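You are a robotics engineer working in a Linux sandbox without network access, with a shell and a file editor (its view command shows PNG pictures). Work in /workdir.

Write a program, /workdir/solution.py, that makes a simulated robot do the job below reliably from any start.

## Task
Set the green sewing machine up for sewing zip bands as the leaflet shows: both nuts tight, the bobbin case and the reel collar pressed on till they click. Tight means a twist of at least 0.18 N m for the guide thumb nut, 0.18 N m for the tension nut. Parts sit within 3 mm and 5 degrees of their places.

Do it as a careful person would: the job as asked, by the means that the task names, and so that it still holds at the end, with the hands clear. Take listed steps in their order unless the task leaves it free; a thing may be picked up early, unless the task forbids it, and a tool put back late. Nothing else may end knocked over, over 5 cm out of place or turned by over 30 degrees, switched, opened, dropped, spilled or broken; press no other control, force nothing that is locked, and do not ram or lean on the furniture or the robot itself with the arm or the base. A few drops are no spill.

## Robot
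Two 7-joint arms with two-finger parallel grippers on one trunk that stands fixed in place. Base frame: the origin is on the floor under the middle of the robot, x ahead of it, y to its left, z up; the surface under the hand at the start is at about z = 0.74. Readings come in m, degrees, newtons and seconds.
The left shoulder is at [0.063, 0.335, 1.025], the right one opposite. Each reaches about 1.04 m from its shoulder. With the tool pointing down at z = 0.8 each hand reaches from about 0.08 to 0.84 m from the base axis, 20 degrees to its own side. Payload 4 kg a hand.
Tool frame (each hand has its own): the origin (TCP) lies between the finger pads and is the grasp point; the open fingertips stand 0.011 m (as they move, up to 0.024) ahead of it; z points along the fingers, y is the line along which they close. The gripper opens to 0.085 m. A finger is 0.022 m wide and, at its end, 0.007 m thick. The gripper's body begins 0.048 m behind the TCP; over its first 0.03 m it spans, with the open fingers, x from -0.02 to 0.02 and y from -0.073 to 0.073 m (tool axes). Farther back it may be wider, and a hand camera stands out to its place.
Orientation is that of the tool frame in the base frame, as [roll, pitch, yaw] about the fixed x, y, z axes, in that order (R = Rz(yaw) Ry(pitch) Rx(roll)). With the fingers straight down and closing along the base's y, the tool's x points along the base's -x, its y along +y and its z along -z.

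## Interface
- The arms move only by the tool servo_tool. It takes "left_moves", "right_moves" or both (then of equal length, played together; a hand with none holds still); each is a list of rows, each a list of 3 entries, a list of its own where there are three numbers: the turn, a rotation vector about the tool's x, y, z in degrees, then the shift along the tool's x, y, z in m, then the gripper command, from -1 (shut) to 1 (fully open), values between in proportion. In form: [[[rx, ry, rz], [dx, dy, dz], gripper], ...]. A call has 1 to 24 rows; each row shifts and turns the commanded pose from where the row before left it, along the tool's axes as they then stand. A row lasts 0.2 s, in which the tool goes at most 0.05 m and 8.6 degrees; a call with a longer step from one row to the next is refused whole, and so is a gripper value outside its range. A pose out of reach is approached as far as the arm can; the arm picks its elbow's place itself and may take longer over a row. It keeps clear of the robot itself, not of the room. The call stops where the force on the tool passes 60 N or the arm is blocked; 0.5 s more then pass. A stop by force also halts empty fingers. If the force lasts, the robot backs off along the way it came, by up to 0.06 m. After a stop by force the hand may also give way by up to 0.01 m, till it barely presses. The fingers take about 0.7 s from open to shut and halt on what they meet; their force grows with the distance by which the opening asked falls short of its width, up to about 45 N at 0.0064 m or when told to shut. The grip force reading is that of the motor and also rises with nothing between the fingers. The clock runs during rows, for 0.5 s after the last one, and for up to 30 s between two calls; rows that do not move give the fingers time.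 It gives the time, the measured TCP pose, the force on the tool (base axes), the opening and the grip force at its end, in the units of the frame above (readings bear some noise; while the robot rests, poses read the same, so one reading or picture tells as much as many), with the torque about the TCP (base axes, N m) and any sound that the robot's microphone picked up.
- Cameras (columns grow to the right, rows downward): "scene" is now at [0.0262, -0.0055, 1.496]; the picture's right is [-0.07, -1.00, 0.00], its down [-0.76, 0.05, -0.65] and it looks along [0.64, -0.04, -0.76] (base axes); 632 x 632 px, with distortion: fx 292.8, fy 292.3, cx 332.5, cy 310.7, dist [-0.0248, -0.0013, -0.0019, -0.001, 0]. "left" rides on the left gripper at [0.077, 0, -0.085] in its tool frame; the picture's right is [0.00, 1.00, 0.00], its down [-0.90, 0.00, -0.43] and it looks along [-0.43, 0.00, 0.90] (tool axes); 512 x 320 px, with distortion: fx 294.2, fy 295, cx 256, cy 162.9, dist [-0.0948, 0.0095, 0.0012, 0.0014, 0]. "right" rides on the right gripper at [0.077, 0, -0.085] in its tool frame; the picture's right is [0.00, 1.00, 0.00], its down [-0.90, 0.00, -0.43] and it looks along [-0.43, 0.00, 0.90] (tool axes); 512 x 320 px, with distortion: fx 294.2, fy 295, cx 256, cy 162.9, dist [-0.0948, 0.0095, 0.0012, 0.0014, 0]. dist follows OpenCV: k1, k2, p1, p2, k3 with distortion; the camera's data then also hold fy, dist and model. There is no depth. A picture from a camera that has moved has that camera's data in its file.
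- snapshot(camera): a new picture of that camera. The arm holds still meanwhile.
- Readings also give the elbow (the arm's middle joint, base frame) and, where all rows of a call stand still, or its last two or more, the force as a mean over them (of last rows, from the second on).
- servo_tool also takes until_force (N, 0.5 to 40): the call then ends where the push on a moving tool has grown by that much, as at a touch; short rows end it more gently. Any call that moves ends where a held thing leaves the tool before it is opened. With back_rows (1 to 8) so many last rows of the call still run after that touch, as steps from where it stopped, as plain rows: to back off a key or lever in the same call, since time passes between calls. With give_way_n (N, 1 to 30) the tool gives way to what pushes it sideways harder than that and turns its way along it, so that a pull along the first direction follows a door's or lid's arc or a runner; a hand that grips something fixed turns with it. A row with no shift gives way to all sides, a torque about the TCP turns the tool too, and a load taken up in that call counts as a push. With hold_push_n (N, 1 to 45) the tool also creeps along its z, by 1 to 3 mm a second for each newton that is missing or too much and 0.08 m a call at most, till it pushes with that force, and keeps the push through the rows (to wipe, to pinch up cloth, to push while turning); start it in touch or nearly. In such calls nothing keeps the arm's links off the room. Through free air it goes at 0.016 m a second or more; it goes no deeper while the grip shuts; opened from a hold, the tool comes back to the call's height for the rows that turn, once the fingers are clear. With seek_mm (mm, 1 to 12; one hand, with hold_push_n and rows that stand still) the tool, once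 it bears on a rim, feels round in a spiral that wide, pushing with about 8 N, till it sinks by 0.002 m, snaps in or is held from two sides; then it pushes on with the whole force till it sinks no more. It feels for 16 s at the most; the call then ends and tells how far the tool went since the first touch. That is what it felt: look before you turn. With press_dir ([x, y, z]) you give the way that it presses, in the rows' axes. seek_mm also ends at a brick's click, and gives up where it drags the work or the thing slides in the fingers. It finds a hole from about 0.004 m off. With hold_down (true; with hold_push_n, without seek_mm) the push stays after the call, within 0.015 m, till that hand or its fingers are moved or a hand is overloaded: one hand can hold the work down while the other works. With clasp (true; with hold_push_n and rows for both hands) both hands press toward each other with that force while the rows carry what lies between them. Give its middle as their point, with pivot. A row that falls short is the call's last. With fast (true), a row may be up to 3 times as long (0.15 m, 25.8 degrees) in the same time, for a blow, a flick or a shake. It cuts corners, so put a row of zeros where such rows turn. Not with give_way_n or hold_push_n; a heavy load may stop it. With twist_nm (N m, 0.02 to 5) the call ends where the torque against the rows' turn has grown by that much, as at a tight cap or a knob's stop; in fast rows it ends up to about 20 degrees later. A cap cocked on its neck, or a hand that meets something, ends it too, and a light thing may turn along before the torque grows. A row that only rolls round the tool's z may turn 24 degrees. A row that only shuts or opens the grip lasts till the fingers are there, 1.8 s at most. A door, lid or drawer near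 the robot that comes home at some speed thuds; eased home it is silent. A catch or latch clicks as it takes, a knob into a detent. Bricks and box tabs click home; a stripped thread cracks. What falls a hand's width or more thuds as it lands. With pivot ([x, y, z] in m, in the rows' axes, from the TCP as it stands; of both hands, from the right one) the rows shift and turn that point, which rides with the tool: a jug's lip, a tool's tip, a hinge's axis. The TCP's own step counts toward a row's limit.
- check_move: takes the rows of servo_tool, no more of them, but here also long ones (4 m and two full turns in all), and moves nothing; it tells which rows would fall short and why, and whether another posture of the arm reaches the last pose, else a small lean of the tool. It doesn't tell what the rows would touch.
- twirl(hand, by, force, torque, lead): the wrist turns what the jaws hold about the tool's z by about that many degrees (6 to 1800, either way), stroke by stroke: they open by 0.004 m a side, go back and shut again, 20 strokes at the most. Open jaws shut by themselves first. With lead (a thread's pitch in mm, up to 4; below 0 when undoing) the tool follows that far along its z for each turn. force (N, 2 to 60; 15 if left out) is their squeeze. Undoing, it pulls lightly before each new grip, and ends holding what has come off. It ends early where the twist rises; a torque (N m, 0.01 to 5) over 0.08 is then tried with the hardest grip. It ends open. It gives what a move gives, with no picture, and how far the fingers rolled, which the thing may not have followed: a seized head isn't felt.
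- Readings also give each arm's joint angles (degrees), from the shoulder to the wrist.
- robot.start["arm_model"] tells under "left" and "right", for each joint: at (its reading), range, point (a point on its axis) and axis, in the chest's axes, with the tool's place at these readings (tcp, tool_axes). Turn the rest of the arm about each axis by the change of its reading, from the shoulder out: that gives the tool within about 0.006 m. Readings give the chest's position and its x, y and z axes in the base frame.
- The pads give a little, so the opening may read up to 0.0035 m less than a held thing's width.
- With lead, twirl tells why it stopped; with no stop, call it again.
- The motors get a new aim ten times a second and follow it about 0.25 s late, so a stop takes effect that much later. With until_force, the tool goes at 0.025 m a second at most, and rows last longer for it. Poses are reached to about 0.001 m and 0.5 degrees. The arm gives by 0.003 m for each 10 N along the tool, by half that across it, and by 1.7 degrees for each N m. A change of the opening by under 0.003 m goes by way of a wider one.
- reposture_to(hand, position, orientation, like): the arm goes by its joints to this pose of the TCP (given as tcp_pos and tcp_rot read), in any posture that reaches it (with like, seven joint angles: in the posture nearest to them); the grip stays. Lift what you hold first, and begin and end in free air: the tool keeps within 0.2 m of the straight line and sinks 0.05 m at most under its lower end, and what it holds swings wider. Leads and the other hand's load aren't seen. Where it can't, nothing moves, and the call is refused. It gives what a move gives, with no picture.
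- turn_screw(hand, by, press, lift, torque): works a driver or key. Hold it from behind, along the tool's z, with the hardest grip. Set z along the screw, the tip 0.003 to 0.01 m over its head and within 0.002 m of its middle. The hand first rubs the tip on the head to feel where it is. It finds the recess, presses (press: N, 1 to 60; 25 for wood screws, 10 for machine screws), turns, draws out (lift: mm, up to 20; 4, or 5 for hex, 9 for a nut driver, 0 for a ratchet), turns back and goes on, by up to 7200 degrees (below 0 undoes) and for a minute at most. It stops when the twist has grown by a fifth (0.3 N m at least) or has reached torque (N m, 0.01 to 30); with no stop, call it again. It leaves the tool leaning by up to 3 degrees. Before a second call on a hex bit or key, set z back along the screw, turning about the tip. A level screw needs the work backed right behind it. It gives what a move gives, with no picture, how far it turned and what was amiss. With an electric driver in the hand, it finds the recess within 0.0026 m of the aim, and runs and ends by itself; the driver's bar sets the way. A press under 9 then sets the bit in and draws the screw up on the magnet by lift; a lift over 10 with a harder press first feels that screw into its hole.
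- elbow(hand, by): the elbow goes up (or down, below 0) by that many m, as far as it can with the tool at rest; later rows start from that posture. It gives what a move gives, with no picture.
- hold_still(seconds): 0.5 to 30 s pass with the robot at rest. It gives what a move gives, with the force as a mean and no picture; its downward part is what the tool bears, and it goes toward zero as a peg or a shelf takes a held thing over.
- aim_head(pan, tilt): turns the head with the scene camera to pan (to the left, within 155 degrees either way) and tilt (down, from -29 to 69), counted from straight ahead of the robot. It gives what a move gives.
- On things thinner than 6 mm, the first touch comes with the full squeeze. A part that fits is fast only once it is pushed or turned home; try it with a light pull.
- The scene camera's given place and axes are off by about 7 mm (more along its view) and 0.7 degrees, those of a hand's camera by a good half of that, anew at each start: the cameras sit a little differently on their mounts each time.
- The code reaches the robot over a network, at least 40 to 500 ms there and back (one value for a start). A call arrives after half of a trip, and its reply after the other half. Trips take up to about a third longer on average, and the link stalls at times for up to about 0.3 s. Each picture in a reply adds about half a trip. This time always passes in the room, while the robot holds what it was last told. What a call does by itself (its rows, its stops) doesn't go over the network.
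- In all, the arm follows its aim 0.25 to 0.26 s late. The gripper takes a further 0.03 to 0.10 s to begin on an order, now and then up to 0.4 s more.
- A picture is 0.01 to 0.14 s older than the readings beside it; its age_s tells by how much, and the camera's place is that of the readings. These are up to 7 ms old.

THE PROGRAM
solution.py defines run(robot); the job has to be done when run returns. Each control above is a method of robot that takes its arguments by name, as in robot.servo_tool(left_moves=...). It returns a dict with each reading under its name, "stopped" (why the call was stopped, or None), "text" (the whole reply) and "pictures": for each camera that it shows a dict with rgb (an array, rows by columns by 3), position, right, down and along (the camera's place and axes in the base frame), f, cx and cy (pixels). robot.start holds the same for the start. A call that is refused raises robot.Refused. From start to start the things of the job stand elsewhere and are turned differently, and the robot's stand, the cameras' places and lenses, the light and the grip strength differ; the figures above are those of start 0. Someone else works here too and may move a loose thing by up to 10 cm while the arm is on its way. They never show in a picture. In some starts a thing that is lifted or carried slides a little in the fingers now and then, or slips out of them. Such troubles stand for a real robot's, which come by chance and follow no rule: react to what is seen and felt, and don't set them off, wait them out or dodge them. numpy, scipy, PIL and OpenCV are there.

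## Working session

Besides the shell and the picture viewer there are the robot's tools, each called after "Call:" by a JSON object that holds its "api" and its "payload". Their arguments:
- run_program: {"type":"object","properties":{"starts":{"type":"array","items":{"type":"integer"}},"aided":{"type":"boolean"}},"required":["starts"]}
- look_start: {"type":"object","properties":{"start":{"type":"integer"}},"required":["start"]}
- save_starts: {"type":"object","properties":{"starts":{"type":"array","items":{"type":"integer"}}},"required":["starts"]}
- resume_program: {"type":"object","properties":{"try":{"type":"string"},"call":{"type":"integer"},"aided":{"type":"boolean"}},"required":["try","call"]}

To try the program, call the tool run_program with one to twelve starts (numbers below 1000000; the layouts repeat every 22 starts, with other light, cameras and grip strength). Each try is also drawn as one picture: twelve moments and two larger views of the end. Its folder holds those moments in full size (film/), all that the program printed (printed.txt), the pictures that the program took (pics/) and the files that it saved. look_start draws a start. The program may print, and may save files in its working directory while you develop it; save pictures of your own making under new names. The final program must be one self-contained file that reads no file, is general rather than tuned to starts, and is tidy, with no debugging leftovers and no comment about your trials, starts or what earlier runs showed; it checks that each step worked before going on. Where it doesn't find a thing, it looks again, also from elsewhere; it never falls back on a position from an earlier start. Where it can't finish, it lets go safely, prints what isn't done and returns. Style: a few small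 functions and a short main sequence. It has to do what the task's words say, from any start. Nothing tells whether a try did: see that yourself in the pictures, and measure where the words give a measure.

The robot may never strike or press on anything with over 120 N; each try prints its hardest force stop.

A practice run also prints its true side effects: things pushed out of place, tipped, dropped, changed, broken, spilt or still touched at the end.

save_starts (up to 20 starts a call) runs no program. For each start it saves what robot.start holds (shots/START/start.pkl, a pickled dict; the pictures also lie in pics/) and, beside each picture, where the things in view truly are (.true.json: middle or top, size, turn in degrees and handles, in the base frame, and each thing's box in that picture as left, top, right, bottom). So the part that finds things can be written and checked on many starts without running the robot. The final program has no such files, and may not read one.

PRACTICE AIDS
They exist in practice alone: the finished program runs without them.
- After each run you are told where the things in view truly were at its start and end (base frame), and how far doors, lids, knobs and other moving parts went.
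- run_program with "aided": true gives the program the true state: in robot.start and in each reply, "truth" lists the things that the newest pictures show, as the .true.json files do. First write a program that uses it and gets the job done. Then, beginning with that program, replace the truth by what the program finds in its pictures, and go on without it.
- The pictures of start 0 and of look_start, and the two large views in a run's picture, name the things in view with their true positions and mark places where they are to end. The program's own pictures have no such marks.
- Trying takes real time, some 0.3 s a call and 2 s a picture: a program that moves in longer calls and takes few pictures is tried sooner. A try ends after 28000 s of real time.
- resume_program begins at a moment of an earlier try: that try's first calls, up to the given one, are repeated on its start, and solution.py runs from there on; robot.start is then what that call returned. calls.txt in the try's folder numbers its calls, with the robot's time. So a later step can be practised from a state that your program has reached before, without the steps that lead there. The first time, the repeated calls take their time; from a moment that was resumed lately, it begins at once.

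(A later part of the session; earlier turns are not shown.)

```bash
cd /workdir && cat src/g_handling.py src/h_main.py dev/hooks.py dev/sum.py dev/show.sh dev/build.py
```

```text
# ---------------------------------------------------------------- planning how to move a part

STEEP = (-45, 45, -55, 55)
LIFT = 45.0


@dataclass
class Stand:
    """A pose of a part at which a hand can grip it or let it go."""
    pose: np.ndarray
    opening: float
    cost: float
    stroke: float = 0.0     # how far the hand can turn a nut from there


@dataclass
class Move:
    arm: Arm
    part: Part
    width: float
    grasp: np.ndarray       # the tool's pose in the part's frame
    source: Stand
    target: Stand


def best_stand(arm, part, poses, grasp, width, solids, rise, spares, turning=False):
    """The pose of the part at which the hand has the most room to come straight down on it, or None."""
    tools = poses @ grasp
    cost = np.degrees(np.arcsin(np.minimum(abs(tools[:, 2, 1]), 1))) / 3
    for tool in part.failed:
        cost += 15 * ((abs(tools[:, :3, 1] @ tool[:3, 1]) > 0.8) & (length(tools[:, :3, 3] - tool[:3, 3]) < 25))
    able = (abs(tools[:, 2, 1]) < 0.3) & (tools[:, 2, 2] < -0.5) & (arm.joints(tools)[3] > 3)
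    able[able] = arm.room(tools[able], width, solids)[0] > 3.3
    heights = np.r_[0, np.linspace(8, rise, int(rise / 12) + 2)]
    swept = (pose() + heights[:, None, None] * (pose(UP) - pose()))[:, None] @ tools[able]
    stands = []
    for spare in spares if able.any() else ():
        gaps, ease = (a.reshape(len(heights), -1) for a in arm.room(swept.reshape(-1, 4, 4), width + spare, solids))
        costs = np.full(len(poses), np.inf)
        costs[able] = np.where((gaps.min(0) > 3.3) & (ease.min(0) > 3), 0, np.inf)
        costs[able] += 12 * ramp(gaps[1:].min(0), 14, 3) ** 2 + 8 * ramp(ease.min(0), 22, 0) ** 2
        costs += cost + (spares[0] - spare) / 2
        strokes = np.zeros(len(poses))
        if turning:
            roomy = able.copy()
            roomy[able] = (gaps[:2].min(0) > 4.8) & (ease[0] > 6)
            strokes = 10.0 * np.cumprod([np.roll(roomy, step) for step in range(len(poses))], axis=0)[1:].sum(0)
            costs += np.where(strokes >= 30, 900 / (strokes + 1), np.inf)
        best = costs.argmin()
        stands.append(Stand(poses[best], width + spare, costs[best], strokes[best]))
    return min((stand for stand in stands if stand.cost < np.inf), key=lambda stand: stand.cost, default=None)


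def plan(bench, part, grasps, targets, rise, turning=False):
    """The easiest move of the part to one of the target poses with one of the grasps, or None.
    Without targets, it is gripped and let go where it is."""
    sources, solids, moves = part.twins(part.pose), bench.solids(part), []
    for arm, (width, grasp) in itertools.product(bench.arms, grasps):
        if targets is None:
            source = target = best_stand(arm, part, sources[:36], grasp, width, solids, rise, (10, 5), turning)
        else:
            source = best_stand(arm, part, sources, grasp, width, solids, LIFT, (16, 9))
            target = source and best_stand(arm, part, targets, grasp, width, solids, rise, (10, 5), turning)
        if target:
            lean = np.degrees(np.arccos(min(abs(grasp[2, 2]), 1)))
            cost = source.cost + target.cost + lean / 6 + 2 * (arm is not bench.busy) + 3 * (width < part.radius)
            moves.append((cost, Move(arm, part, width, grasp, source, target)))
    for _, move in sorted(moves, key=lambda pair: pair[0])[:4]:
        start, goal = raised(move.source.pose, LIFT) @ move.grasp, raised(move.target.pose, rise) @ move.grasp
        if bench.way(move.arm, start, goal, move.width, move) is not None:
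            return move
    return None


def plan_fitting(bench, part):
    """A move that takes the part straight to its seat, if it stands level and there is one."""
    if tilt(part.pose) > 3:
        return None
    grasps = [(hold.width, hold.grasp(lean)) for hold in part.holds if hold.true for lean in hold.leans]
    targets = None if on_seat(bench, part, part.pose) else part.twins(raised(bench.seat_of(part), part.seat.play))[:36]
    return plan(bench, part, grasps, targets, part.seat.approach, part.seat.thread > 0)


def free_spots(bench, part):
    """Places on the bare table in front of the machine, the freest first."""
    spots = corners(range(340, 461, 20), range(-160, 161, 20), [TABLE])
    room = np.min([solid.distance(spots + UP * 6) for solid in bench.solids(part)], axis=0)
    room = np.minimum(room, part.size / 2 + 60) - 0.08 * length(spots - [410, 0, TABLE])
    return spots[np.argsort(-room)]


def plan_aside(bench, part):
    """A move that sets the part down in a free place: upright, or on its side if it is upside down."""
    slant = float(tilt(part.pose))
    grasps = [(hold.width, hold.grasp(lean)) for hold in part.holds for lean in STEEP + hold.leans * (slant < 55)]
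    rests = [pose()]
    if slant > 125:
        grasps = [(hold.width, part.flip @ replace(hold, low=2).grasp(lean)) for hold in part.holds for lean in STEEP]
        rests = [pose(UP * part.radius, [0, side, 0]) for side in (90, -90)]
    for spot in free_spots(bench, part)[:30:10]:
        targets = np.array([pose(spot, [0, 0, yaw]) @ rest for yaw in range(0, 360, 15) for rest in rests])
        move = plan(bench, part, grasps, targets, LIFT)
        if move:
            return move
    return None


# ---------------------------------------------------------------- handling a part

TIGHT = 0.27    # N m


def in_hand(move):
    """The part's pose as the hand holds it."""
    return move.arm.tool @ inverse(move.grasp)


def check_grip(move):
    if not -4.5 < move.arm.opening - move.width < 2.5:
        log('opening', move.arm.opening, 'force', move.arm.force)
        raise Lost("the fingers have no proper hold of it")


def headroom(bench, move, frame):
    """How far the hand goes straight up from, and down to, the part at this pose."""
    return move.part.seat.approach if on_seat(bench, move.part, frame) else LIFT


def grip(bench, move):
    """Comes over the part, makes sure that it is still there, comes down and shuts the fingers on it."""
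    arm, part, frame = move.arm, move.part, move.source.pose
    height = headroom(bench, move, frame)
    part.failed.append(frame @ move.grasp)
    arm.set_opening(move.source.opening)
    bench.travel(arm, raised(frame, height) @ move.grasp)
    seen, support, _ = fit_part(part, frame, [arm.shoot()], bench.body, [2, 2, 1e-3, 1e-3, 1e-3, 2], (4, 3, 2))
    log('hover', part.name, 'support %.2f' % support, seen[:3, 3] - frame[:3, 3])
    if support < 0.27 or length(seen[:3, 3] - frame[:3, 3]) > 3:
        raise Trouble("it is no longer where it was seen")
    goal = pose((seen[:3, 3] - frame[:3, 3]) / 2) @ frame @ move.grasp
    arm.glide(raised(goal, height))
    for allowed in (0, 0.7, 0.7):
        if arm.tool[2, 3] - goal[2, 3] > allowed and arm.lower(arm.tool[2, 3] - goal[2, 3], 3):
            arm.glide(raised(goal, height), 0.3)
            raise Trouble("something is in the way of the fingers")
    bench.held = move
    arm.set_opening(move.width - 8)
    off = inverse(goal) @ arm.tool
    log('gripped', 'off', arm.tool[:3, 3] - goal[:3, 3], 'opening %.1f' % (arm.opening - move.width), arm.force)
    move.grasp = move.grasp @ pose(off[:3, 3] * [1, 0, 1], turn_vector(off[:3, :3]) * [0, 1, 0])
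    check_grip(move)
    part.failed.pop()


def carry(bench, move, height):
    """Lifts the part and brings it to that height over its target."""
    arm = move.arm
    arm.glide(raised(arm.aim, headroom(bench, move, in_hand(move))), 0.3)
    check_grip(move)
    bench.travel(arm, raised(move.target.pose, height) @ move.grasp)
    check_grip(move)


def let_go(bench, move):
    """Opens the fingers and draws them straight up."""
    arm = move.arm
    move.part.pose, bench.held = in_hand(move), None
    arm.set_opening(move.target.opening)
    arm.glide(raised(arm.aim, headroom(bench, move, in_hand(move))), 0.3)


def set_down(bench, move):
    carry(bench, move, LIFT)
    if not move.arm.lower(LIFT + 12, 2.5):
        raise Trouble("it does not come down on the table")
    let_go(bench, move)
    move.part.shifts += 1


def look_in_hand(move):
    """Sees how the part sits between the fingers now, in case it has slid."""
    arm, part = move.arm, move.part
    shot = arm.shoot()
    frame, support, _ = fit_part(part, in_hand(move), [shot], [], [2, 0.3, 1, 0.3, 3, 0.3], (6, 4, 3, 2, 2), arm.tool[:3, :3])
    slid = (frame[:3, 3] - in_hand(move)[:3, 3]) @ arm.tool[:3, :3]
    log('in hand', part.name, 'shot', shot.n, 'support %.2f' % support, slid, 'tilt %.1f' % tilt(frame), 'true', true_offset(shot, part, in_hand(move), arm.tool))


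def shortfall(move):
    """How far the held part still is above its seat or, a nut, above the thread."""
    return in_hand(move)[2, 3] - TABLE - move.part.seat.height - move.part.seat.thread


def push_home(move):
    """Lowers the part onto its seat, feeling round where it meets a rim, and presses on it till what has to
    click has snapped in."""
    arm, seat = move.arm, move.part.seat
    arm.heard = ""
    for _ in range(4):
        if shortfall(move) > seat.slack and not arm.lower(shortfall(move) + 7, 3):
            raise Trouble("it meets nothing on its seat")
        log('lowered', 'short %.1f' % shortfall(move), arm.force, arm.heard)
        if shortfall(move) < seat.slack:
            loose = seat.clicks or "pop" in arm.heard
            if loose:
                arm.press()
                log('pressed', 'short %.1f' % shortfall(move), arm.force, arm.heard)
            if not loose or arm.heard.rfind("snap") > arm.heard.rfind("pop"):
                return check_grip(move)
        arm.seek()
        log('sought', 'short %.1f' % shortfall(move), in_hand(move)[:2, 3] - move.target.pose[:2, 3], arm.reply['stopped'], arm.heard)
    raise Trouble("it does not go onto its seat")


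def tighten(move):
    """Screws the held nut down stroke by stroke till it bears the twist."""
    arm, axis, stroke = move.arm, move.target.pose[:3, 3], move.target.stroke
    turns = np.clip(move.part.seat.thread + shortfall(move), 0, move.part.seat.thread)
    start, turned, tight = arm.aim, 0.0, False

    def swung(angle, total):
        return pose(axis - UP * min(total / 360, turns), [0, 0, -angle]) @ pose(-axis) @ start

    def swing(first, last, **options):
        angles = np.linspace(first, last, int(abs(last - first) / 8) + 2)[1:]
        return arm.play([swung(angle, turned + angle * (last > first)) for angle in angles], **options)

    def nip_up(angle):
        """Turns on in small steps with the hardest grip; gives the angle reached and whether the nut is tight."""
        arm.set_opening(move.width - 8)
        twists = []
        while angle < stroke and len(twists) < 20 and sum(twists[-3:]) / 3 < TIGHT:
            swing(angle, angle + 2.5)
            angle += 2.5
            twists.append((arm.torque + np.cross(arm.tool[:3, 3] - axis, arm.force) / 1000)[2])
        log('twists', np.round(np.multiply(twists, 100)).astype(int), 'at %.0f' % (turned + angle), arm.heard)
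        return angle, sum(twists[-3:]) / 3 >= TIGHT

    while not tight:
        if turned > 360 * (turns + 4):
            raise Trouble("it does not get tight")
        arm.set_opening(move.width - 4)
        check_grip(move)
        angle = stroke
        if swing(0, stroke, twist_nm=0.1):
            angle, tight = nip_up((heading(start @ inverse(arm.tool)) + 20) % 360 - 20)
        turned += angle
        arm.set_opening(move.target.opening)
        swing(angle, 0)
    if turned < 360 * (turns - 2.5):
        raise Trouble("it binds before it is screwed down")


def check_seated(bench, move):
    """Looks whether the part has stayed on its seat; in doubt, from two more sides."""
    part, seat = move.part, bench.seat_of(move.part)
    shot = move.arm.shoot()
    seen, support, _ = fit_part(part, seat, [shot], bench.body, [1, 1, 2, 2, 2, 2])
    log('seated', part.name, 'support %.2f' % support, seen[:3, 3] - seat[:3, 3], 'tilt %.1f' % tilt(seen), move.arm.heard, 'true', true_offset(shot, part, seat, pose()))
    if support < 0.3 or length(seen[:3, 3] - seat[:3, 3]) > 2.8 or tilt(seen) > 5:
        if not inspect(bench, part, seat) or length(part.pose[:3, 3] - seat[:3, 3]) > 3 or tilt(part.pose) > 5:
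            raise Trouble("it has not stayed on its seat")
    part.pose, part.done = seat, True


def fit(bench, move):
    """Carries the part to its seat, makes it fast there and lets it go."""
    arm, seat = move.arm, move.part.seat
    if move.source is not move.target:
        carry(bench, move, seat.approach)
        look_in_hand(move)
        arm.glide(raised(move.target.pose, seat.approach) @ move.grasp)
    push_home(move)
    try:
        if seat.thread:
            tighten(move)
    finally:
        let_go(bench, move)
    check_seated(bench, move)


# ---------------------------------------------------------------- the job

def empty_hand(bench):
    """After a step that failed: sets down what the hand still holds, or notes where to look for what it has lost."""
    move = bench.held
    if not move:
        return
    part = move.part
    try:
        check_grip(move)
        lie = pose(rotation=move.target.pose[:3, :3])
        for spot in free_spots(bench, part)[:30:10]:
            rests = np.array([pose(spot - UP * part.lowest(lie), [0, 0, yaw]) @ lie for yaw in range(0, 360, 15)])
            target = best_stand(move.arm, part, rests, move.grasp, move.width, bench.solids(part), LIFT, (10, 5))
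            if target:
                return set_down(bench, replace(move, target=target))
        set_down(bench, replace(move, target=move.source))
    except Lost:
        below, seat = in_hand(move)[:3, 3], bench.seat_of(part)
        let_go(bench, move)
        part.pose, part.leads = None, [pose([*below[:2], ground(below[None], bench.machine)[0]])]
        if length(below[:2] - seat[:2, 3]) < 8:
            part.leads.insert(0, raised(seat, part.seat.thread))


def neighbours(bench, part, frame, reach):
    """The loose parts that lie within reach of where this one would be at that pose, the nearest first."""
    loose = [other for other in bench.parts if other is not part and not other.done and other.pose is not None]
    gaps = {other: min(solid.distance(apply(other.pose, other.rims[:, :3])).min() for solid in part.at(frame))
            for other in loose}
    return sorted((other for other in loose if gaps[other] < reach), key=gaps.get)


def next_move(bench, part):
    """Fitting the part if that can be done; else setting it, or a part that is in the way, down elsewhere."""
    seat = bench.seat_of(part)
    crowd = neighbours(bench, part, seat, 22)
    if not crowd:
        locate(bench, part)
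        move = plan_fitting(bench, part)
        if move:
            return fit, move
        crowd = [part] + neighbours(bench, part, part.pose, 90) + neighbours(bench, part, seat, 90)
        crowd.sort(key=lambda other: 0 if other is part and tilt(part.pose) > 3 else other.shifts)
    for other in crowd:
        if other is not part:
            locate(bench, other)
        move = plan_aside(bench, other)
        if move:
            return set_down, move
    raise Trouble("neither hand can get a grip on it")


def install(bench, part):
    """Brings one part onto its seat, starting over wherever a step fails."""
    reason = "it cannot be held as needed"
    for _ in range(16):
        try:
            empty_hand(bench)
            step, move = next_move(bench, part)
            log_move(step, move)
            grip(bench, move)
            step(bench, move)
        except Missing:
            raise
        except Trouble as trouble:
            log('TROUBLE', part.name, trouble)
            reason = trouble
        if part.done:
            return
    raise Trouble(f"the {part.name} could not be fitted: {reason}")


def stand_clear(bench, failures):
    """Leaves the hands empty and away from the work, as far as that can be done."""
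    for step in (empty_hand, Bench.park):
        try:
            step(bench)
        except failures as trouble:
            print(f"The hands may not be clear: {trouble}.")


def run(robot):
    bench, failures = Bench(robot), (Trouble, robot.Refused)
    try:
        for arm in bench.arms:
            arm.unfold()
        shots = bench.survey()
        bench.find_machine(shots)
        take_stock(bench, shots)
        log_stock(bench, shots)
        for part in bench.parts:
            install(bench, part)
    except failures as trouble:
        print(f"Stopped: {trouble}. Not done:", ", ".join(part.name for part in bench.parts if not part.done))
    stand_clear(bench, failures)
import pickle, time, traceback
DEBUG={}
np.set_printoptions(suppress=True,precision=1,linewidth=200)
class Log:
    f=None; n=0; truth={}; clock=0
def log(*a):
    if Log.f is None: Log.f=open('log.txt','w')
    print('[%4.0f]'%Log.clock,*a,file=Log.f,flush=True)
_take=Arm.take
def take(self,reply):
    Log.clock=reply.get('clock',Log.clock); self.reply=reply; _take(self,reply)
    Log.q=getattr(Log,'q',None) or open('joints.txt','w')
    print('%.0f'%Log.clock,self.side[0],np.round(reply[self.side+'_joint angles']).astype(int),'elbow off %.0f'%length(self.elbow-self.joints(self.tool[None])[0][0]),self.setting(self.tool).round().astype(int),file=Log.q,flush=True)
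    for k in reply:
        if 'out of reach' in k: log('REACH',reply[k],reply['left_joint angles'],reply['right_joint angles'],reply['left_tcp_pos'],reply['right_tcp_pos'])
    return reply
Arm.take=take
def shoot(self):
    self.take(self.robot.hold_still(seconds=0.5))
    r=self.robot.snapshot(camera=self.side); p=r['pictures'][self.side]
    s=Shot(p,self.camera,self.tool,self.opening); s.truth=r.get('truth'); s.n=Log.n; Log.n+=1
    pickle.dump(dict({k:v for k,v in p.items() if k!='rgb'},png=cv2.imencode('.png',p['rgb'])[1],side=self.side,tool=self.tool,open=self.opening,truth=s.truth,mount=self.camera.mount,wood=self.camera.wood,clock=Log.clock),open('s%03d.pkl'%s.n,'wb'))
    return s
Arm.shoot=shoot
def things(shot):
    T=getattr(shot,'truth',None) or []
    return T.get('things',[]) if isinstance(T,dict) else T
def true_offset(shot,part,frame,axes):
    T=[t for t in things(shot) if t['name']==part.name]
    if not T: return None
    t=min(T,key=lambda t:length(np.multiply(t['centre'],1e3)-part.middle(frame)))
    return (np.multiply(t['centre'],1e3)-part.middle(frame))@axes[:3,:3],t['tilt'],None if part.round else round((t['yaw']-heading(frame)+180)%360-180,1)
def log_move(step,m):
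    f=lambda s:(m.arm.setting(s.pose@m.grasp).round().astype(int).tolist(),round(s.opening-m.width),round(s.cost,1),s.stroke)
    log('MOVE',step.__name__,m.part.name,m.arm.side,'w',m.width,'lean %.0f'%np.degrees(np.arcsin(m.grasp[2,0])),'tilt %.0f'%tilt(m.part.pose),*f(m.source),'->',*f(m.target))
def log_stock(b,shots):
    class S: truth=[t for s in shots for t in things(s)]
    log('machine',b.machine[:3,3],'misfit %.2f'%DEBUG['misfit'])
    for p in b.parts:
        e=p.pose is not None and true_offset(S,p,p.pose,pose())
        if p.pose is None or (e and length(e[0])>5): log('STOCK',p.name,None if p.pose is None else (p.pose[:3,3],tilt(p.pose),e))
_inspect=inspect
def inspect(bench,part,guess):
    r=_inspect(bench,part,guess)
    log('inspect',part.name,guess[:3,3].round(),'->',r and (part.pose[:3,3],round(tilt(part.pose)),'sure %.2f'%rate(part,part.pose,r,bench.body,True).sure,'shots',r[0].n,'true',true_offset(r[0],part,part.pose,pose())))
    return r
_run=run
def run(robot):
    try: _run(robot)
    except Exception: log(traceback.format_exc()); raise
    log('END')
import sys,re,glob,numpy as np
num=lambda s:[float(x) for x in re.findall(r'-?\d+\.?\d*',s)]
for f in sorted(glob.glob('/workdir/runs/%03d_start*/log.txt'%int(sys.argv[1]))):
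    out=[]; last=''
    for l in open(f):
        l=re.sub(r'\s+',' ',re.sub(r'array|np.float64|[()]','',l)).strip(); t=l[:l.find(']')+1].replace(' ',''); b=l[l.find(']')+2:]
        show=False
        if b.startswith('in hand'):
            v=num(b[b.index('support'):]); show=v[0]<0.3 or np.abs(v[1:4]).max()>2.4 or v[4]>4 or (len(v)>8 and (np.abs(v[5:8]).max()>2 or v[8]>3))
        elif b.startswith('seated'):
            v=num(b[b.index('support'):]); show=v[0]<0.35 or np.abs(v[1:4]).max()>2 or v[4]>4 or (len(v)>8 and (np.abs(v[5:8]).max()>2 or v[8]>2))
        elif b.startswith('hover'): show=num(b[b.index('support'):])[0]<0.35
        elif b.startswith('gripped'):
            v=num(b); show=abs(v[2])>1.2 or abs(v[3])>2
        elif b.startswith('twists'): show='-t' in sys.argv
        elif b.startswith('pressed'): show='pop' in b or 'snap' not in b
        elif b.startswith('sought'): show='sank' not in b or 'pop' in b; b=b[:60]
        elif b.startswith('inspect'):
            if 'None' in b[-5:] and 'sure' not in b: show=True
            else:
                v=num(b[b.index('sure'):]); show=v[0]<0.4 or (len(v)>4 and np.abs(v[2:5]).max()>2.2)
        elif re.match('TROUBLE|STOCK|Trace|END|slid',b) or (b.startswith('REACH') and not b.startswith('REACH row 1 [')): show=True
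        if show and b!=last: out.append(t+' '+(b[:150] if b.startswith('REACH') else b[:125])); last=b
    print('==',f.split('/')[-2]); n=int(sys.argv[2]) if len(sys.argv)>2 else 14
    print('\n'.join(out[:n]))
#!/bin/bash
# show.sh run start [pattern]
sed 's/array//g; s/np.float64//g; s/stopped in row//; s/the commanded pose is now the measured one//; s/it sank and bears again, or is held from two sides/SANK/; s/[()]//g; s/  */ /g' /workdir/runs/$1_start$2/log.txt | grep -E "${3:-.}" | cut -c1-170
import glob,sys
s=''.join(open(f).read() for f in sorted(glob.glob('/workdir/src/[a-y]_*.py')))
for f in sys.argv[1:]: s+='\n\n'+open(f).read()
open('/workdir/solution.py','w').write(s)
```

```bash
cd /workdir && ls runs | tail -30 && ls runs/034_start3 | head -20 && cat dev/lib.py dev/lib2.py dev/lib3.py dev/t_plan.py dev/t_close.py /tmp/t3.py /tmp/t4.py; tail -5 runs/034_start3/joints.txt
```

```text
029_start5
029_start6
029_start7
029_start8
029_start9
030_start12
030_start13
030_start14
030_start15
030_start16
030_start17
030_start18
030_start19
030_start20
030_start21
031_start0
031_start21
031_start7
032_start0
033_start0
034_start10
034_start12
034_start16
034_start18
034_start19
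034_start20
034_start3
034_start6
035_start3
036_start3
calls.txt
film
film.png
log.txt
pics
printed.txt
s000.pkl
s001.pkl
s002.pkl
s003.pkl
s004.pkl
s005.pkl
s006.pkl
s007.pkl
s008.pkl
s009.pkl
s010.pkl
s011.pkl
s012.pkl
s013.pkl
import glob,sys,pickle,time
sys.path.insert(0,'/workdir')
from dev.data import *
DEBUG={}
for f in sorted(glob.glob('/workdir/src/[a-y]_*.py')): exec(compile(open(f).read(),f,'exec'))
NOM=pose([76.7,0,-84.3],np.array([[0,1,0],[-np.cos(np.radians(25.46)),0,-np.sin(np.radians(25.46))],[-np.sin(np.radians(25.46)),0,np.cos(np.radians(25.46))]]).T)
TT=pickle.load(open('/workdir/dev/truth.pkl','rb'))
def load(n,cal=True):
    cams={s:Camera(NOM.copy()) for s in('left','right')}
    m=None
    if cal:
        c=pickle.load(open('/workdir/dev/cal.pkl','rb'))[n]; m=c[0]; cams['left'].mount,cams['right'].mount=c[1:]
    S=[Shot(s,cams[s['side']],pose(s['tcp'],s['rot']),s['open']) for s in survey(n)]; learn_wood(S[:6]); learn_wood(S[6:])
    return S,m
def old_shots():
    c=pickle.load(open('/workdir/dev/cal.pkl','rb'))[0]; S0,_=load(0); cams={'left':S0[0].camera,'right':S0[-1].camera}; out=[]
    for f in sorted(glob.glob('/workdir/runs/0[012]*_start0/shot_*.pkl')):
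        s=pickle.load(open(f,'rb'))
        if not s.get('truth') or 'rot' not in s or np.ndim(s['rot'])!=2: continue
        sh=Shot(s,cams[s['side']],pose(np.array(s['tcp'])*1e3,s['rot']),s['open']*1e3); T=s['truth']
        sh.truth=T.get('things',[]) if isinstance(T,dict) else T; sh.file=f[14:]; sh.open=s['open']*1e3; out.append(sh)
    return out,c[0]
def crop(s,c,r,size=150):
    p=s.project(c); R=r*294/length(s.eye-c)*1.15
    g=np.stack(np.meshgrid(*[np.linspace(-R,R,size)]*2),-1)+p
    return read(s.rgb,g,cv2.INTER_CUBIC).clip(0,255).astype('u1'),(lambda q:(q-p+R)*(size-1)/(2*R))
NAMES=['bobbin case','large bobbin','bay cover plate','zip guide','guide thumb nut','tension disc','tension spring','tension nut','cone dish','small thread cone','zip reel','reel collar']
from lib import *
import os
def rdir(n): return glob.glob(f'/workdir/runs/0[23][890]_start{n}')[-1] if n in(0,4) else (glob.glob(f'/workdir/runs/029_start{n}')+glob.glob(f'/workdir/runs/030_start{n}'))[0]
def shot_of(f,cams=None):
    d=pickle.load(open(f,'rb')); d['rgb']=cv2.imdecode(d['png'],1)
    s=Shot(d,cams[d['side']] if cams else Camera(d['mount'],d['wood']),d['tool'],d['open']); s.truth=d['truth']; s.side=d['side']; s.open=d['open']; s.file=f; return s
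class Data:
    def __init__(s,n):
        s.n=n; s.d=f'/workdir/runs/028_start{n}' if n in(0,4) else rdir(n); I=pickle.load(open(s.d+'/index.pkl','rb')); s.m=I['machine']; s.idx=I['idx']
        s.cams={k:Camera(*v) for k,v in I['cams'].items()}; s.body=[b.moved(s.m) for b in BODY]; s.c={}
        if os.path.exists(s.d+'/recal.pkl'): s.m,s.cams['left'].mount,s.cams['right'].mount=pickle.load(open(s.d+'/recal.pkl','rb'))
    def __getitem__(s,i):
        if i not in s.c: s.c[i]=shot_of(s.d+'/s%03d.pkl'%i,s.cams)
        return s.c[i]
    @property
    def survey(s): return [s[i] for i in range(16)]
    def close(s,name):
        for k,c,a,b in s.idx:
            if k==name:
                T=[t for t in s[a].truth+s[b].truth if t['name']==k]
                if T:
                    t=min(T,key=lambda t:length(np.array(t['centre'])*1e3-c))
                    if length(np.array(t['centre'])*1e3-c)<1: yield t,[s[a],s[b]]

class true_parts:
    def __init__(s,n):
        s.parts=make_parts(); T=list(TT[n])
        for p in s.parts:
            t=next((t for t in T if t['name']==p.name),None); T.remove(t); p.t=t
            p.c=np.multiply(t['centre'],1e3); p.pose=pose(p.c,turn([0,0,t['yaw']])@turn([t['tilt'],0,0]))@pose(-np.mean(p.extent,0))

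def overlay(s,part,f,r=None,size=200,c=None):
    c=part.middle(f) if c is None else c; im,to=crop(s,c,r or part.size*.55+6,size); im=(255*(im/255)**.6).astype('u1')
    for q in to(outline(part,f,s,[])[1]): cv2.circle(im,tuple(q.round().astype(int).tolist()),1,(0,255,0),-1)
    return im
from lib2 import *
def log(*a): pass
def things(shot):
    T=getattr(shot,'truth',None) or []
    return T.get('things',[]) if isinstance(T,dict) else T
def S(run,n,i): return shot_of('/workdir/runs/%03d_start%d/s%03d.pkl'%(run,n,i))
def truth(s,name): return [t for t in things(s) if t['name']==name]
def machine(run,n):
    l=open('/workdir/runs/%03d_start%d/log.txt'%(run,n)).read(); v=l[l.index('machine')+9:]; v=np.array(v[:v.index(']')].split(),float)
    return pose(v,[0,0,-90])
def P(name): return next(p for p in make_parts() if p.name==name)
def gam(im): return (255*(im/255)**.7).astype('u1')
from lib2 import *
from multiprocessing import Pool
def log(*a): pass
class Fake:
    def __init__(s,n): s.start=pickle.load(open(f'/workdir/shots/{n}/start.pkl','rb'))
def bench(n):
    b=Bench(Fake(n)); D=Data(n); m=D.m
    for a in b.arms: a.aim=a.tool=a.home
    b.arms[0].camera,b.arms[1].camera=D.cams['left'],D.cams['right']
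    b.machine=m; b.body=[s.moved(m) for s in BODY]; b.fixed=b.body+[s.moved(m) for s in CONTROLS+POSTS+SEATS]+backdrop(D.survey,m)
    b.parts=true_parts(n).parts
    for p in b.parts:
        if p.t['tilt']<3: p.pose=settled(b,p,p.pose)
        else:
            V=next(D.close(p.name))[1]; p.pose=max(sightings(p,V,m,b.solids(p),3,20),key=lambda g:g.sure).pose
    return b
def follow(a,route): a.trail=np.vstack([a.trail,route])[-12:]; a.aim=a.tool=frames_of(route[-1:])[0]
Arm.follow=follow
def job(n):
    b=bench(n); out=[]
    for part in b.parts:
        for _ in range(4):
            t=time.time(); cur=(neighbours(b,part,b.seat_of(part),22)+[part])[0]; m=plan_fitting(b,part) if cur is part else None; direct=m is not None
            try:
                m=m or plan_aside(b,cur)
                if not m: raise Trouble('no grip')
                t=time.time()-t; a=m.arm; a.opening=m.source.opening
                b.travel(a,raised(m.source.pose,LIFT)@m.grasp); b.held=m; a.opening=m.width
                b.travel(a,raised(m.target.pose,part.seat.rise+14 if direct else LIFT)@m.grasp); b.held=None
            except Trouble as e: out.append((n,cur.name,'TROUBLE',str(e))); b.held=None; cur.pose=b.seat_of(cur); break
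            out.append((n,cur.name,'fit' if direct else 'ASIDE',a.side[0],m.width,round(np.degrees(np.arcsin(m.grasp[2,0]))),round(tilt(cur.pose)),round(m.source.cost),round(m.source.opening-m.width),round(m.target.cost),round(m.target.opening-m.width),round(a.setting(m.target.pose@m.grasp)[3]),int(m.target.stroke),round(t,1)))
            cur.pose=m.target.pose
            if direct: part.done=True; break
    return out
if __name__=='__main__':
    R=sum(Pool(2).map(job,[int(a) for a in sys.argv[1:]] or range(22)),[])
    for k in NAMES:
        print(k); F=[r for r in R if r[1]==k and r[2]=='fit']
        if F:
            print('   ',' '.join('%d%s%+d/%d,%d%s'%(r[0],r[3],r[5],r[7],r[9],'s%d'%r[12] if r[12] else '') for r in F),'t',max(r[-1] for r in F), 'small spare',sum(r[8]<16 for r in F),sum(r[10]<10 for r in F))
        for r in R:
            if r[1]==k and r[2]!='fit': print('     ',r)
from lib2 import *
from multiprocessing import Pool
cv2.setNumThreads(1)
def job(n):
    D=Data(n); P={p.name:p for p in make_parts()}; sol=[s.moved(D.m) for s in BODY+POSTS]; R=[]; B=true_parts(n)
    for k in KS:
        for t,V in D.close(k):
            c=np.array(t['centre'])*1e3; t0=time.time(); part=P[k]; got=False
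            C=np.array([u['centre'] for s in V for u in s.truth if u['name']==k])*1e3
            for g in sightings(part,V,D.m,sol+[s for p in B.parts if p.name!=k for s in p.at(p.pose)],3,20 if part.round else 14):
                sc,f,r=g.sure,g.pose,g.evidence
                e=part.middle(f)-C[length(C-part.middle(f)).argmin()]
                if length(e)<12 and length(part.middle(f)-c)>15: continue
                if length(e)<12 and got: continue
                got|=length(e)<12
                R.append((k,n,length(e)<12,sc,r,e,tilt(f),t['tilt'],time.time()-t0,part.middle(f)))
    return R
KS=[NAMES[int(a)] for a in sys.argv[1:]] or NAMES
R=sum(Pool(2).map(job,range(22)),[]); f2=lambda a:np.round(a,2).tolist()
for k in KS:
    T=[r for r in R if r[0]==k and r[2]]; F=[r for r in R if r[0]==k and not r[2]]; E=np.array([r[5] for r in T])
    print(k,'missing',sorted(set(range(22))-{r[1] for r in T}),'err mean',E.mean(0),'sd',E.std(0),'max',abs(E).max(0),'t %.1f'%np.mean([r[8] for r in T]),'tilt sd %.1f'%np.median([abs(r[6]-r[7]) for r in T]))
    print('   true ',[(r[1],f2(r[3]),f2(r[4])) for r in sorted(T,key=lambda r:r[3])[:3]],'false',[(r[1],f2(r[3]),r[9].round().tolist()) for r in sorted(F,key=lambda r:-r[3])[:2]])
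    w=[(r[1],round(r[6]),r[7]) for r in T if abs(r[6]-r[7])>4]
    if w: print('   tilt',w)
import sys; sys.path.insert(0,'/workdir/dev')
from springs import *
from multiprocessing import Pool
A=pairs(); p=P('tension spring')
def job(i):
    k,t,V,m=A[i]; c=np.multiply(t['centre'],1e3)
    G=sightings(p,V,m,[],3,20); G.append(best_lie(p,[pose(c-[1,1,9])],V,m))
    g=max(G,key=lambda g:g.evidence if g.sure>.31 else g.sure-9); e=apply(g.pose,[0,0,9])-c
    far=[x.sure for x in G if length(p.middle(x.pose)-c)>25]
    return k,round(g.sure,2),e.round(1),round(tilt(g.pose)),round(max(far,default=0),2),[gam(overlay(s,p,g.pose,size=200,c=c)) for s in V]
R=Pool(2).map(job,range(len(A)))
for r in R:
    if r[1]<.42 or abs(r[2]).max()>1.4 or r[4]>.25 or r[3]>3: print(*r[:5])
print(np.mean([r[1] for r in R]))
R.sort(key=lambda r:r[1]); ims=sum([r[5] for r in R[:7]+[r for r in R if r[0]=='lying16']],[])
cv2.imwrite('/workdir/v/a.png',np.vstack([np.hstack(ims[i:i+8]) for i in range(0,len(ims),8)])[...,::-1])
import sys; sys.path.insert(0,'/workdir/dev')
from springs import *
from multiprocessing import Pool
p=P('tension spring')
def surveys(run,n):
    N=len(glob.glob('/workdir/runs/%03d_start%d/s*.pkl'%(run,n))); out=[]
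    for i in range(N):
        d=pickle.load(open('/workdir/runs/%03d_start%d/s%03d.pkl'%(run,n,i),'rb'))
        if length(d['tool'][:3,3]-[349,441,1059])<12: out.append(i)
    return out
def job(a):
    run,n,i=a; V=[S(run,n,j) for j in range(i,i+20)]; last=S(run,n,20 if i==0 else i+19); cams={}
    for j in range(20,200):
        try: s=S(run,n,j)
        except: break
        cams.setdefault(s.side,s.camera)
        if len(cams)==2: break
    for s in V: s.camera=cams.get(s.side,s.camera)
    m=machine(run,n); T=[t for s in V for t in truth(s,'tension spring')]
    if not T: return a,'not seen'
    c=np.multiply(T[0]['centre'],1e3); t0=time.time()
    solids=[b.moved(m) for b in BODY+CONTROLS+POSTS+SEATS]
    for q in make_parts():
        if q.name!=p.name:
            for t in {tuple(t['centre']):t for s in V for t in truth(s,q.name)}.values(): solids+=q.at(pose(np.multiply(t['centre'],1e3),turn([0,0,t['yaw']]))@pose(-np.mean(q.extent,0)))
    G=sightings(p,V,m,solids,24,3)
    k=[(j,round(g.sure,2),round(tilt(g.pose))) for j,g in enumerate(G) if length(p.middle(g.pose)-c)<20]
    return a,T[0]['tilt'],k,'false',[(round(g.sure,2),p.middle(g.pose).round().tolist()) for g in G if length(p.middle(g.pose)-c)>20][:2],round(time.time()-t0)
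J=[(34,16,i) for i in surveys(34,16)[:3]]+[(34,n,0) for n in(3,10,18,19,20,6,12)]+[(31,n,0) for n in(0,7,21)]
for r in Pool(2).map(job,J): print(*r)tail: cannot open 'runs/034_start3/joints.txt' for reading: No such file or directory
```

View /workdir/start0/pics/000_scene.png

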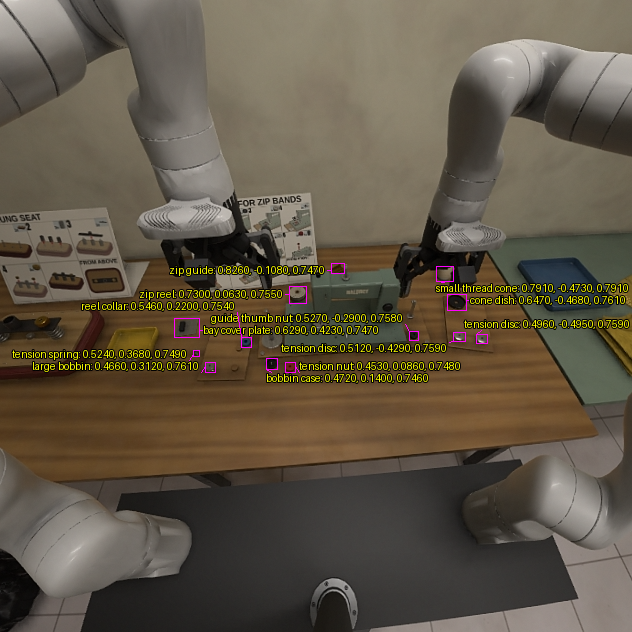

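```bash
cd /workdir && cat dev/x1.py; ls runs/036_start3 | head; wc -l runs/036_start3/joints.txt; awk 'NR%4==0' runs/036_start3/joints.txt | cut -c1-120 | head -90; cat runs/036_start3/log.txt | cut -c1-200 | head
```

```text
def run(robot):
    bench=Bench(robot)
    Arm.shoot=lambda s:None
    globals()['learn_wood']=lambda s:None
    try:
        for arm in bench.arms: arm.unfold()
        for _ in range(4): bench.survey()
    except Exception: log(traceback.format_exc())
calls.txt
film
film.png
joints.txt
log.txt
pics
printed.txt
solution.py
99 runs/036_start3/joints.txt
14 r [-27   2   8  94   0  84  36] elbow off 2 [ 330 -520 1100  180    0    0]
24 l [-16  25   4  79 -14  51  26] elbow off 8 [ 662  482 1061  180   28    0]
38 l [ 35  32  29  64 -15  87 -99] elbow off 52 [ 559  154 1056  270    0    0]
55 r [-31  -9  -2 114  -8  62  31] elbow off 7 [ 348 -441 1059  180   15    0]
65 r [-11  33  -2  68  -5  50  12] elbow off 7 [ 745 -422 1048  180   30    0]
81 r [ 45   2   2 108  12  60 -47] elbow off 2 [ 368 -120 1040  180   15    0]
95 l [ -1   3  29 105 -15  54  36] elbow off 11 [ 461  482 1062  180   22    0]
106 l [ 35  42  31  54 -15  64 -12] elbow off 60 [ 736  110 1042  180   25    0]
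117 l [ 36  32  33  64 -17  88 -97] elbow off 64 [ 559  154 1055  270    0    0]
134 r [-11 -10  14 115  -4  62  27] elbow off 20 [ 348 -440 1060  180   15    0]
144 r [ -1  33  16  68 -20  51  21] elbow off 33 [ 746 -421 1048  180   30    0]
158 r [  28   31   17   63   -8   87 -103] elbow off 33 [ 559 -153 1056   90    0    0]
174 l [  3 -11  26 115  -1  61  23] elbow off 42 [ 349  441 1059  180   15    0]
185 l [  4  34  26  68 -27  53  25] elbow off 57 [ 746  421 1049  180   30    0]
198 l [ 40  34  42  64 -22  90 -93] elbow off 85 [ 560  154 1056  270    0    0]
214 l [-23   2  13  95   0  83  36] elbow off 2 [ 329  520 1100  180    0    0]
224 r [-13  25   9  79 -17  51  28] elbow off 16 [ 662 -481 1060  180   28    0]
238 r [ 39  33  38  64 -20  88 -95] elbow off 72 [ 559 -153 1055   90    0    0]
254 r [-7  2 30 95 -1 84 37] elbow off 7 [ 330 -521 1102  180    0    0]
264 l [-15  25   6  79 -15  51  26] elbow off 10 [ 662  482 1059  180   28    0]
278 l [ 36  32  33  64 -17  88 -97] elbow off 62 [ 559  154 1055  270    0    0]
293 l [-15   2  21  95  -1  83  36] elbow off 4 [ 330  520 1099  180    0    0]
304 r [ -3  25  24  80 -26  53  34] elbow off 46 [ 661 -481 1059  180   28    0]
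314 r [ 40  18  17  92   7  48 -28] elbow off 26 [ 566 -130 1041  180   25    0]
[ 108] REACH row 1 [31.7, 41.4, 22.8, 53.7, -8.3, 63.0, -15.3] [-15.5, 1.9, 21.0, 94.6, -0.8, 83.6, 36.6] [0.7361, 0.1097, 1.0419] [0.3297, -0.5201, 1.1011]
[ 117] REACH row 1 [36.4, 32.5, 32.9, 64.0, -16.8, 87.9, -96.9] [-15.5, 1.9, 21.0, 94.6, -0.8, 83.6, 36.6] [0.5592, 0.1545, 1.0551] [0.3297, -0.5201, 1.1011]
[ 158] REACH row 1 [-5.6, 1.8, 31.2, 94.9, -1.0, 83.7, 37.1] [28.3, 31.0, 16.8, 63.4, -8.5, 86.6, -103.4] [0.3291, 0.5195, 1.0999] [0.5593, -0.1529, 1.056]
[ 190] REACH row 1 [31.8, 41.2, 23.2, 54.3, -8.7, 62.6, -14.9] [-19.4, 1.9, 16.8, 94.9, -0.5, 82.9, 36.4] [0.7357, 0.1115, 1.0412] [0.3299, -0.521, 1.0987]
[ 200] REACH row 1 [25.6, 30.9, 12.0, 63.1, -6.2, 86.5, -104.4] [-19.4, 1.9, 16.8, 94.9, -0.5, 82.9, 36.4] [0.5597, 0.1538, 1.0562] [0.3299, -0.521, 1.0987]
[ 239] REACH row 1 [-23.3, 1.9, 12.7, 94.7, -0.4, 83.2, 36.1] [35.3, 32.0, 30.6, 64.1, -15.8, 87.4, -98.0] [0.3293, 0.5198, 1.0998] [0.5593, -0.1536, 1.0554]
[ 279] REACH row 1 [30.3, 31.2, 20.5, 63.8, -10.2, 86.6, -101.9] [-7.3, 1.8, 29.6, 94.6, -1.0, 83.8, 37.1] [0.5593, 0.1542, 1.0553] [0.3296, -0.5204, 1.1017]
[ 314] REACH row 1 [-15.2, 2.1, 21.1, 94.8, -0.6, 83.4, 36.4] [40.2, 17.9, 16.9, 92.0, 6.8, 48.3, -28.3] [0.3301, 0.5199, 1.099] [0.5665, -0.1305, 1.041]
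```

```bash
cd /workdir && dev/show.sh 034 3 'TROUBLE|MOVE|REACH|END' | head -50; cat runs/034_start3/printed.txt | head
```

```text
[ 190] MOVE fit bobbin case left w 33.5 lean -18 tilt 0 [440, 196, 769, 180, -18, 0] 16 0.0 0.0 -> [593, 50, 788, 236, -10, -15] 10 5.3 0.0
[ 262] MOVE fit large bobbin left w 25.6 lean -18 tilt 0 [539, 360, 787, 180, -18, 0] 16 0.0 0.0 -> [593, 50, 794, 246, -7, -16] 10 0.2 0.0
[ 318] MOVE fit bay cover plate left w 35.4 lean -12 tilt 0 [697, 273, 778, 281, 2, -12] 16 0.0 0.0 -> [592, 61, 803, 270, 0, -12] 10 0.0 0.0
[ 372] MOVE set_down zip guide right w 43.6 lean 6 tilt 0 [726, -571, 764, 161, 6, -2] 16 0.0 0.0 -> [360, -55, 764, 90, 0, -6] 10 0.7 0.0
[ 434] MOVE fit zip guide left w 37.2 lean -25 tilt 0 [364, -73, 772, 180, -25, 0] 16 0.0 0.0 -> [523, -13, 808, 0, 25, 0] 10 3.3 0.0
[ 514] MOVE set_down guide thumb nut right w 25.6 lean 55 tilt 0 [866, -247, 765, 240, 28, 48] 16 7.4 0.0 -> [392, -6, 765, 120, 27, -48] 10 3.6 0.0
[ 588] MOVE fit guide thumb nut left w 25.6 lean -18 tilt 0 [401, -20, 772, 180, -18, 0] 16 0.0 0.0 -> [526, -85, 812, 46, 12, 13] 10 13.6 70.0
[1112] TROUBLE tension disc the right arm was stopped: right hand out of reach, approached as far as the arm can
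[1130] MOVE fit tension disc right w 32 lean 0 tilt 0 [526, -471, 780, 30, 0, 0] 16 0.0 0.0 -> [602, -85, 975, 246, 0, 0] 10 0.4 0.0
[1167] TROUBLE tension disc the right arm was stopped: right hand out of reach, approached as far as the arm can
[1168] TROUBLE tension disc the right arm was stopped: right hand out of reach, approached as far as the arm can
[1170] TROUBLE tension disc the right arm was stopped: right hand out of reach, approached as far as the arm can
[1171] TROUBLE tension disc the right arm was stopped: right hand out of reach, approached as far as the arm can
[1173] TROUBLE tension disc the right arm was stopped: right hand out of reach, approached as far as the arm can
[1174] TROUBLE tension disc the right arm was stopped: right hand out of reach, approached as far as the arm can
[1175] TROUBLE tension disc the right arm was stopped: right hand out of reach, approached as far as the arm can
[1177] TROUBLE tension disc the right arm was stopped: right hand out of reach, approached as far as the arm can
[1178] TROUBLE tension disc the right arm was stopped: right hand out of reach, approached as far as the arm can
[1179] TROUBLE tension disc the right arm was stopped: right hand out of reach, approached as far as the arm can
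[1181] TROUBLE tension disc the right arm was stopped: right hand out of reach, approached as far as the arm can
[1182] TROUBLE tension disc the right arm was stopped: right hand out of reach, approached as far as the arm can
[1184] TROUBLE tension disc the right arm was stopped: right hand out of reach, approached as far as the arm can
[1185] TROUBLE tension disc the right arm was stopped: right hand out of reach, approached as far as the arm can
[1186] TROUBLE tension disc the right arm was stopped: right hand out of reach, approached as far as the arm can
[1195] END
Stopped: the tension disc could not be fitted: the right arm was stopped: right hand out of reach, approached as far as the arm can. Not done: tension disc, tension disc, tension spring, tension nut, cone dish, small thread cone, zip reel, reel collar
The hands may not be clear: the right arm was stopped: right hand out of reach, approached as far as the arm can.
```

```bash
cd /workdir && for n in 18 19 20 6 12 10 16; do echo "== $n"; dev/show.sh 034 $n 'TROUBLE|END|STOCK' | head -8; done; for n in 0 7 21; do echo "== $n"; dev/show.sh 031 $n 'TROUBLE|END|STOCK' | head -8; done; cat dev/springs.py
```

```text
== 18
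[ 330] TROUBLE bay cover plate it slipped out of the fingers
[1235] TROUBLE tension spring it is no longer where it was seen
[1271] TROUBLE tension spring it is no longer where it was seen
[1929] END
== 19
[ 358] TROUBLE zip guide it is no longer where it was seen
[1519] TROUBLE small thread cone it slipped out of the fingers
[1707] END
== 20
[1323] END
== 6
[1699] END
== 12
[ 925] TROUBLE tension disc it slipped out of the fingers
[1400] TROUBLE small thread cone it slipped out of the fingers
[1557] END
== 10
[ 284] TROUBLE bay cover plate it slipped out of the fingers
[ 575] TROUBLE guide thumb nut it slipped out of the fingers
[ 740] TROUBLE guide thumb nut the right arm was stopped: right hand out of reach, approached as far as the arm can
[1146] END
== 16
[ 169] TROUBLE bobbin case it slipped out of the fingers
[1089] TROUBLE tension spring it slipped out of the fingers
[1234] TROUBLE tension spring no camera gets a view of it
[1529] TROUBLE tension spring no camera gets a view of it
[2048] END
== 0
[ 170] TROUBLE bobbin case the fingers have no proper hold of it
[ 548] TROUBLE guide thumb nut the fingers have no proper hold of it
[1586] TROUBLE reel collar something is in the way of the fingers
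[1635] END
== 7
[ 345] TROUBLE bay cover plate it slipped out of the fingers
[1720] END
== 21
[ 394] TROUBLE large bobbin the fingers have no proper hold of it
[1730] END
from lib3 import *
# all pairs of close views of the spring with truth
def pairs():
    out=[]
    for n in range(22):
        D=Data(n)
        for t,V in D.close('tension spring'): out.append(('d%d'%n,t,V,D.m))
    import re
    for f in sorted(glob.glob('/workdir/runs/03[1-9]_start*/log.txt')):
        run,n=map(int,re.findall(r'(\d+)_start(\d+)',f)[0])
        for l in open(f):
            k=re.search(r"inspect tension spring.*'shots', (\d+)",l)
            if k:
                V=[S(run,n,int(k[1])+i) for i in(0,1)]; T=truth(V[0],'tension spring')
                if T: out.append(('r%d_%d'%(run,n),T[0],V,machine(run,n)))
    V=[S(34,16,i) for i in(72,73)]; out.append(('lying16',truth(V[0],'tension spring')[0],V,machine(34,16)))
    return out
```

```bash
cd /workdir && dev/show.sh 034 10 '.' | sed -n '20,60p' | cut -c1-150
```

```text
[ 282] gripped off [-0.2 -0. -0.7] opening 0.8 [-0.2 0. 0.5]
[ 284] TROUBLE bay cover plate it slipped out of the fingers
[ 284] opening 27.3 force [ 0.5 0. -0.1]
[ 299] inspect bay cover plate [728. 281. 740.] -> [726.1, 280.8, 748. ], 0, 'sure 0.73', 'shots', 33, 'true', [-0.1, 0.2, -0.1], 0, 0.2
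[ 299] MOVE set_down bay cover plate left w 35.4 lean 0 tilt 0 [714, 280, 776, 184, 0, 0] 16 0.0 0.0 -> [412, 20, 768, 0, 0, 0] 10 0.3 0.0
[ 309] hover bay cover plate support 0.70 [-0.4 -0.1 -0. ]
[ 316] gripped off [-0.3 -0.4 0.5] opening 0.4 [-0. -0.2 0. ]
[ 348] inspect bay cover plate [401. 19. 744.] -> [400.5, 19.7, 740. ], 0, 'sure 0.86', 'shots', 36, 'true', [-0.5, 0.3, -0.1], 0, -0.2
[ 348] MOVE fit bay cover plate left w 35.4 lean -12 tilt 0 [413, 20, 770, 180, -12, 0] 16 0.0 0.0 -> [592, 60, 803, 270, 0, -12] 10 0.0 0.0
[ 364] hover bay cover plate support 0.70 [-0.8 -0.3 -0. ]
[ 370] gripped off [ 0.1 -0.9 -0.6] opening 0.5 [ 0.2 -0.1 0.2]
[ 382] in hand bay cover plate shot 39 support 0.48 [-0.2 0.3 -0.2] tilt 0.2 true [ 0.7, 0.4, -0.8], 0, -0.1
[ 386] lowered short 0.3 [ 0.5 -0.6 0.6] 
[ 391] seated bay cover plate support 0.70 [ 0.4 -0. 0.3] tilt 0.7 true [ 0.1, 0.2, -0.2], 0, -0.0
[ 410] inspect zip guide [ 764. -119. 740.] -> [ 764.7, -119.1, 740. ], 0, 'sure 0.61', 'shots', 41, 'true', [0. , 0.2, 0.1], 0, -0.1
[ 410] MOVE set_down zip guide right w 37.2 lean -6 tilt 0 [735, -104, 770, 63, 3, 5] 16 0.0 0.0 -> [372, 8, 770, 165, -6, 2] 10 0.0 0.0
[ 429] hover zip guide support 0.66 [0.3 1.2 0. ]
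[ 437] gripped off [-0.3 -0.1 -0.4] opening -1.2 [-0. 0.1 0.3]
[ 476] inspect zip guide [380. 40. 740.] -> [379.7, 41.1, 740. ], 0, 'sure 0.66', 'shots', 44, 'true', [ 0.3, -0.4, 0.1], 0, 0.3
[ 476] MOVE fit zip guide left w 37.2 lean -25 tilt 0 [375, 8, 772, 165, -24, 7] 16 0.0 0.0 -> [523, -13, 808, 0, 25, 0] 10 3.3 0.0
[ 490] hover zip guide support 0.66 [-0.6 -0.4 0. ]
[ 498] gripped off [-0.3 0.2 -0.1] opening -1.0 [0.1 0. 0.3]
[ 511] in hand zip guide shot 47 support 0.62 [-0.4 -0.3 -0.2] tilt 1.4 true [ 0.2, -0.4, -0. ], 0, -0.2
[ 516] lowered short 0.1 [ 0.2 -0.2 0.4] 
[ 520] seated zip guide support 0.61 [0.3 0.3 0.3] tilt 0.7 true [0.1, 0.5, 0.4], 0, -0.0
[ 540] inspect guide thumb nut [ 600. -384. 738.] -> [ 600.5, -383.9, 756.6], 180, 'sure 0.46', 'shots', 49, 'true', [-0.6, 0.9, -0.6], 180, None
[ 540] MOVE set_down guide thumb nut right w 25.6 lean 45 tilt 180 [589, -377, 767, 327, 38, -24] 16 7.5 0.0 -> [392, 8, 766, 135, 32, -32] 10 2.0 0.0
[ 554] hover guide thumb nut support 0.55 [ 0.1 0.8 -0. ]
[ 561] gripped off [ 0. -0.2 0.2] opening -0.4 [-0.2 0.1 0.1]
[ 575] TROUBLE guide thumb nut it slipped out of the fingers
[ 575] opening 17.2 force [0.5 0.1 0.4]
[ 627] inspect guide thumb nut [430. -78. 740.] -> None
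[ 740] TROUBLE guide thumb nut the right arm was stopped: right hand out of reach, approached as far as the arm can
[ 783] inspect guide thumb nut [430. -78. 740.] -> None
[ 912] inspect guide thumb nut [ 387. -107. 752.] -> None
[1032] inspect guide thumb nut [ 387. -107. 752.] -> None
[1146] END
```

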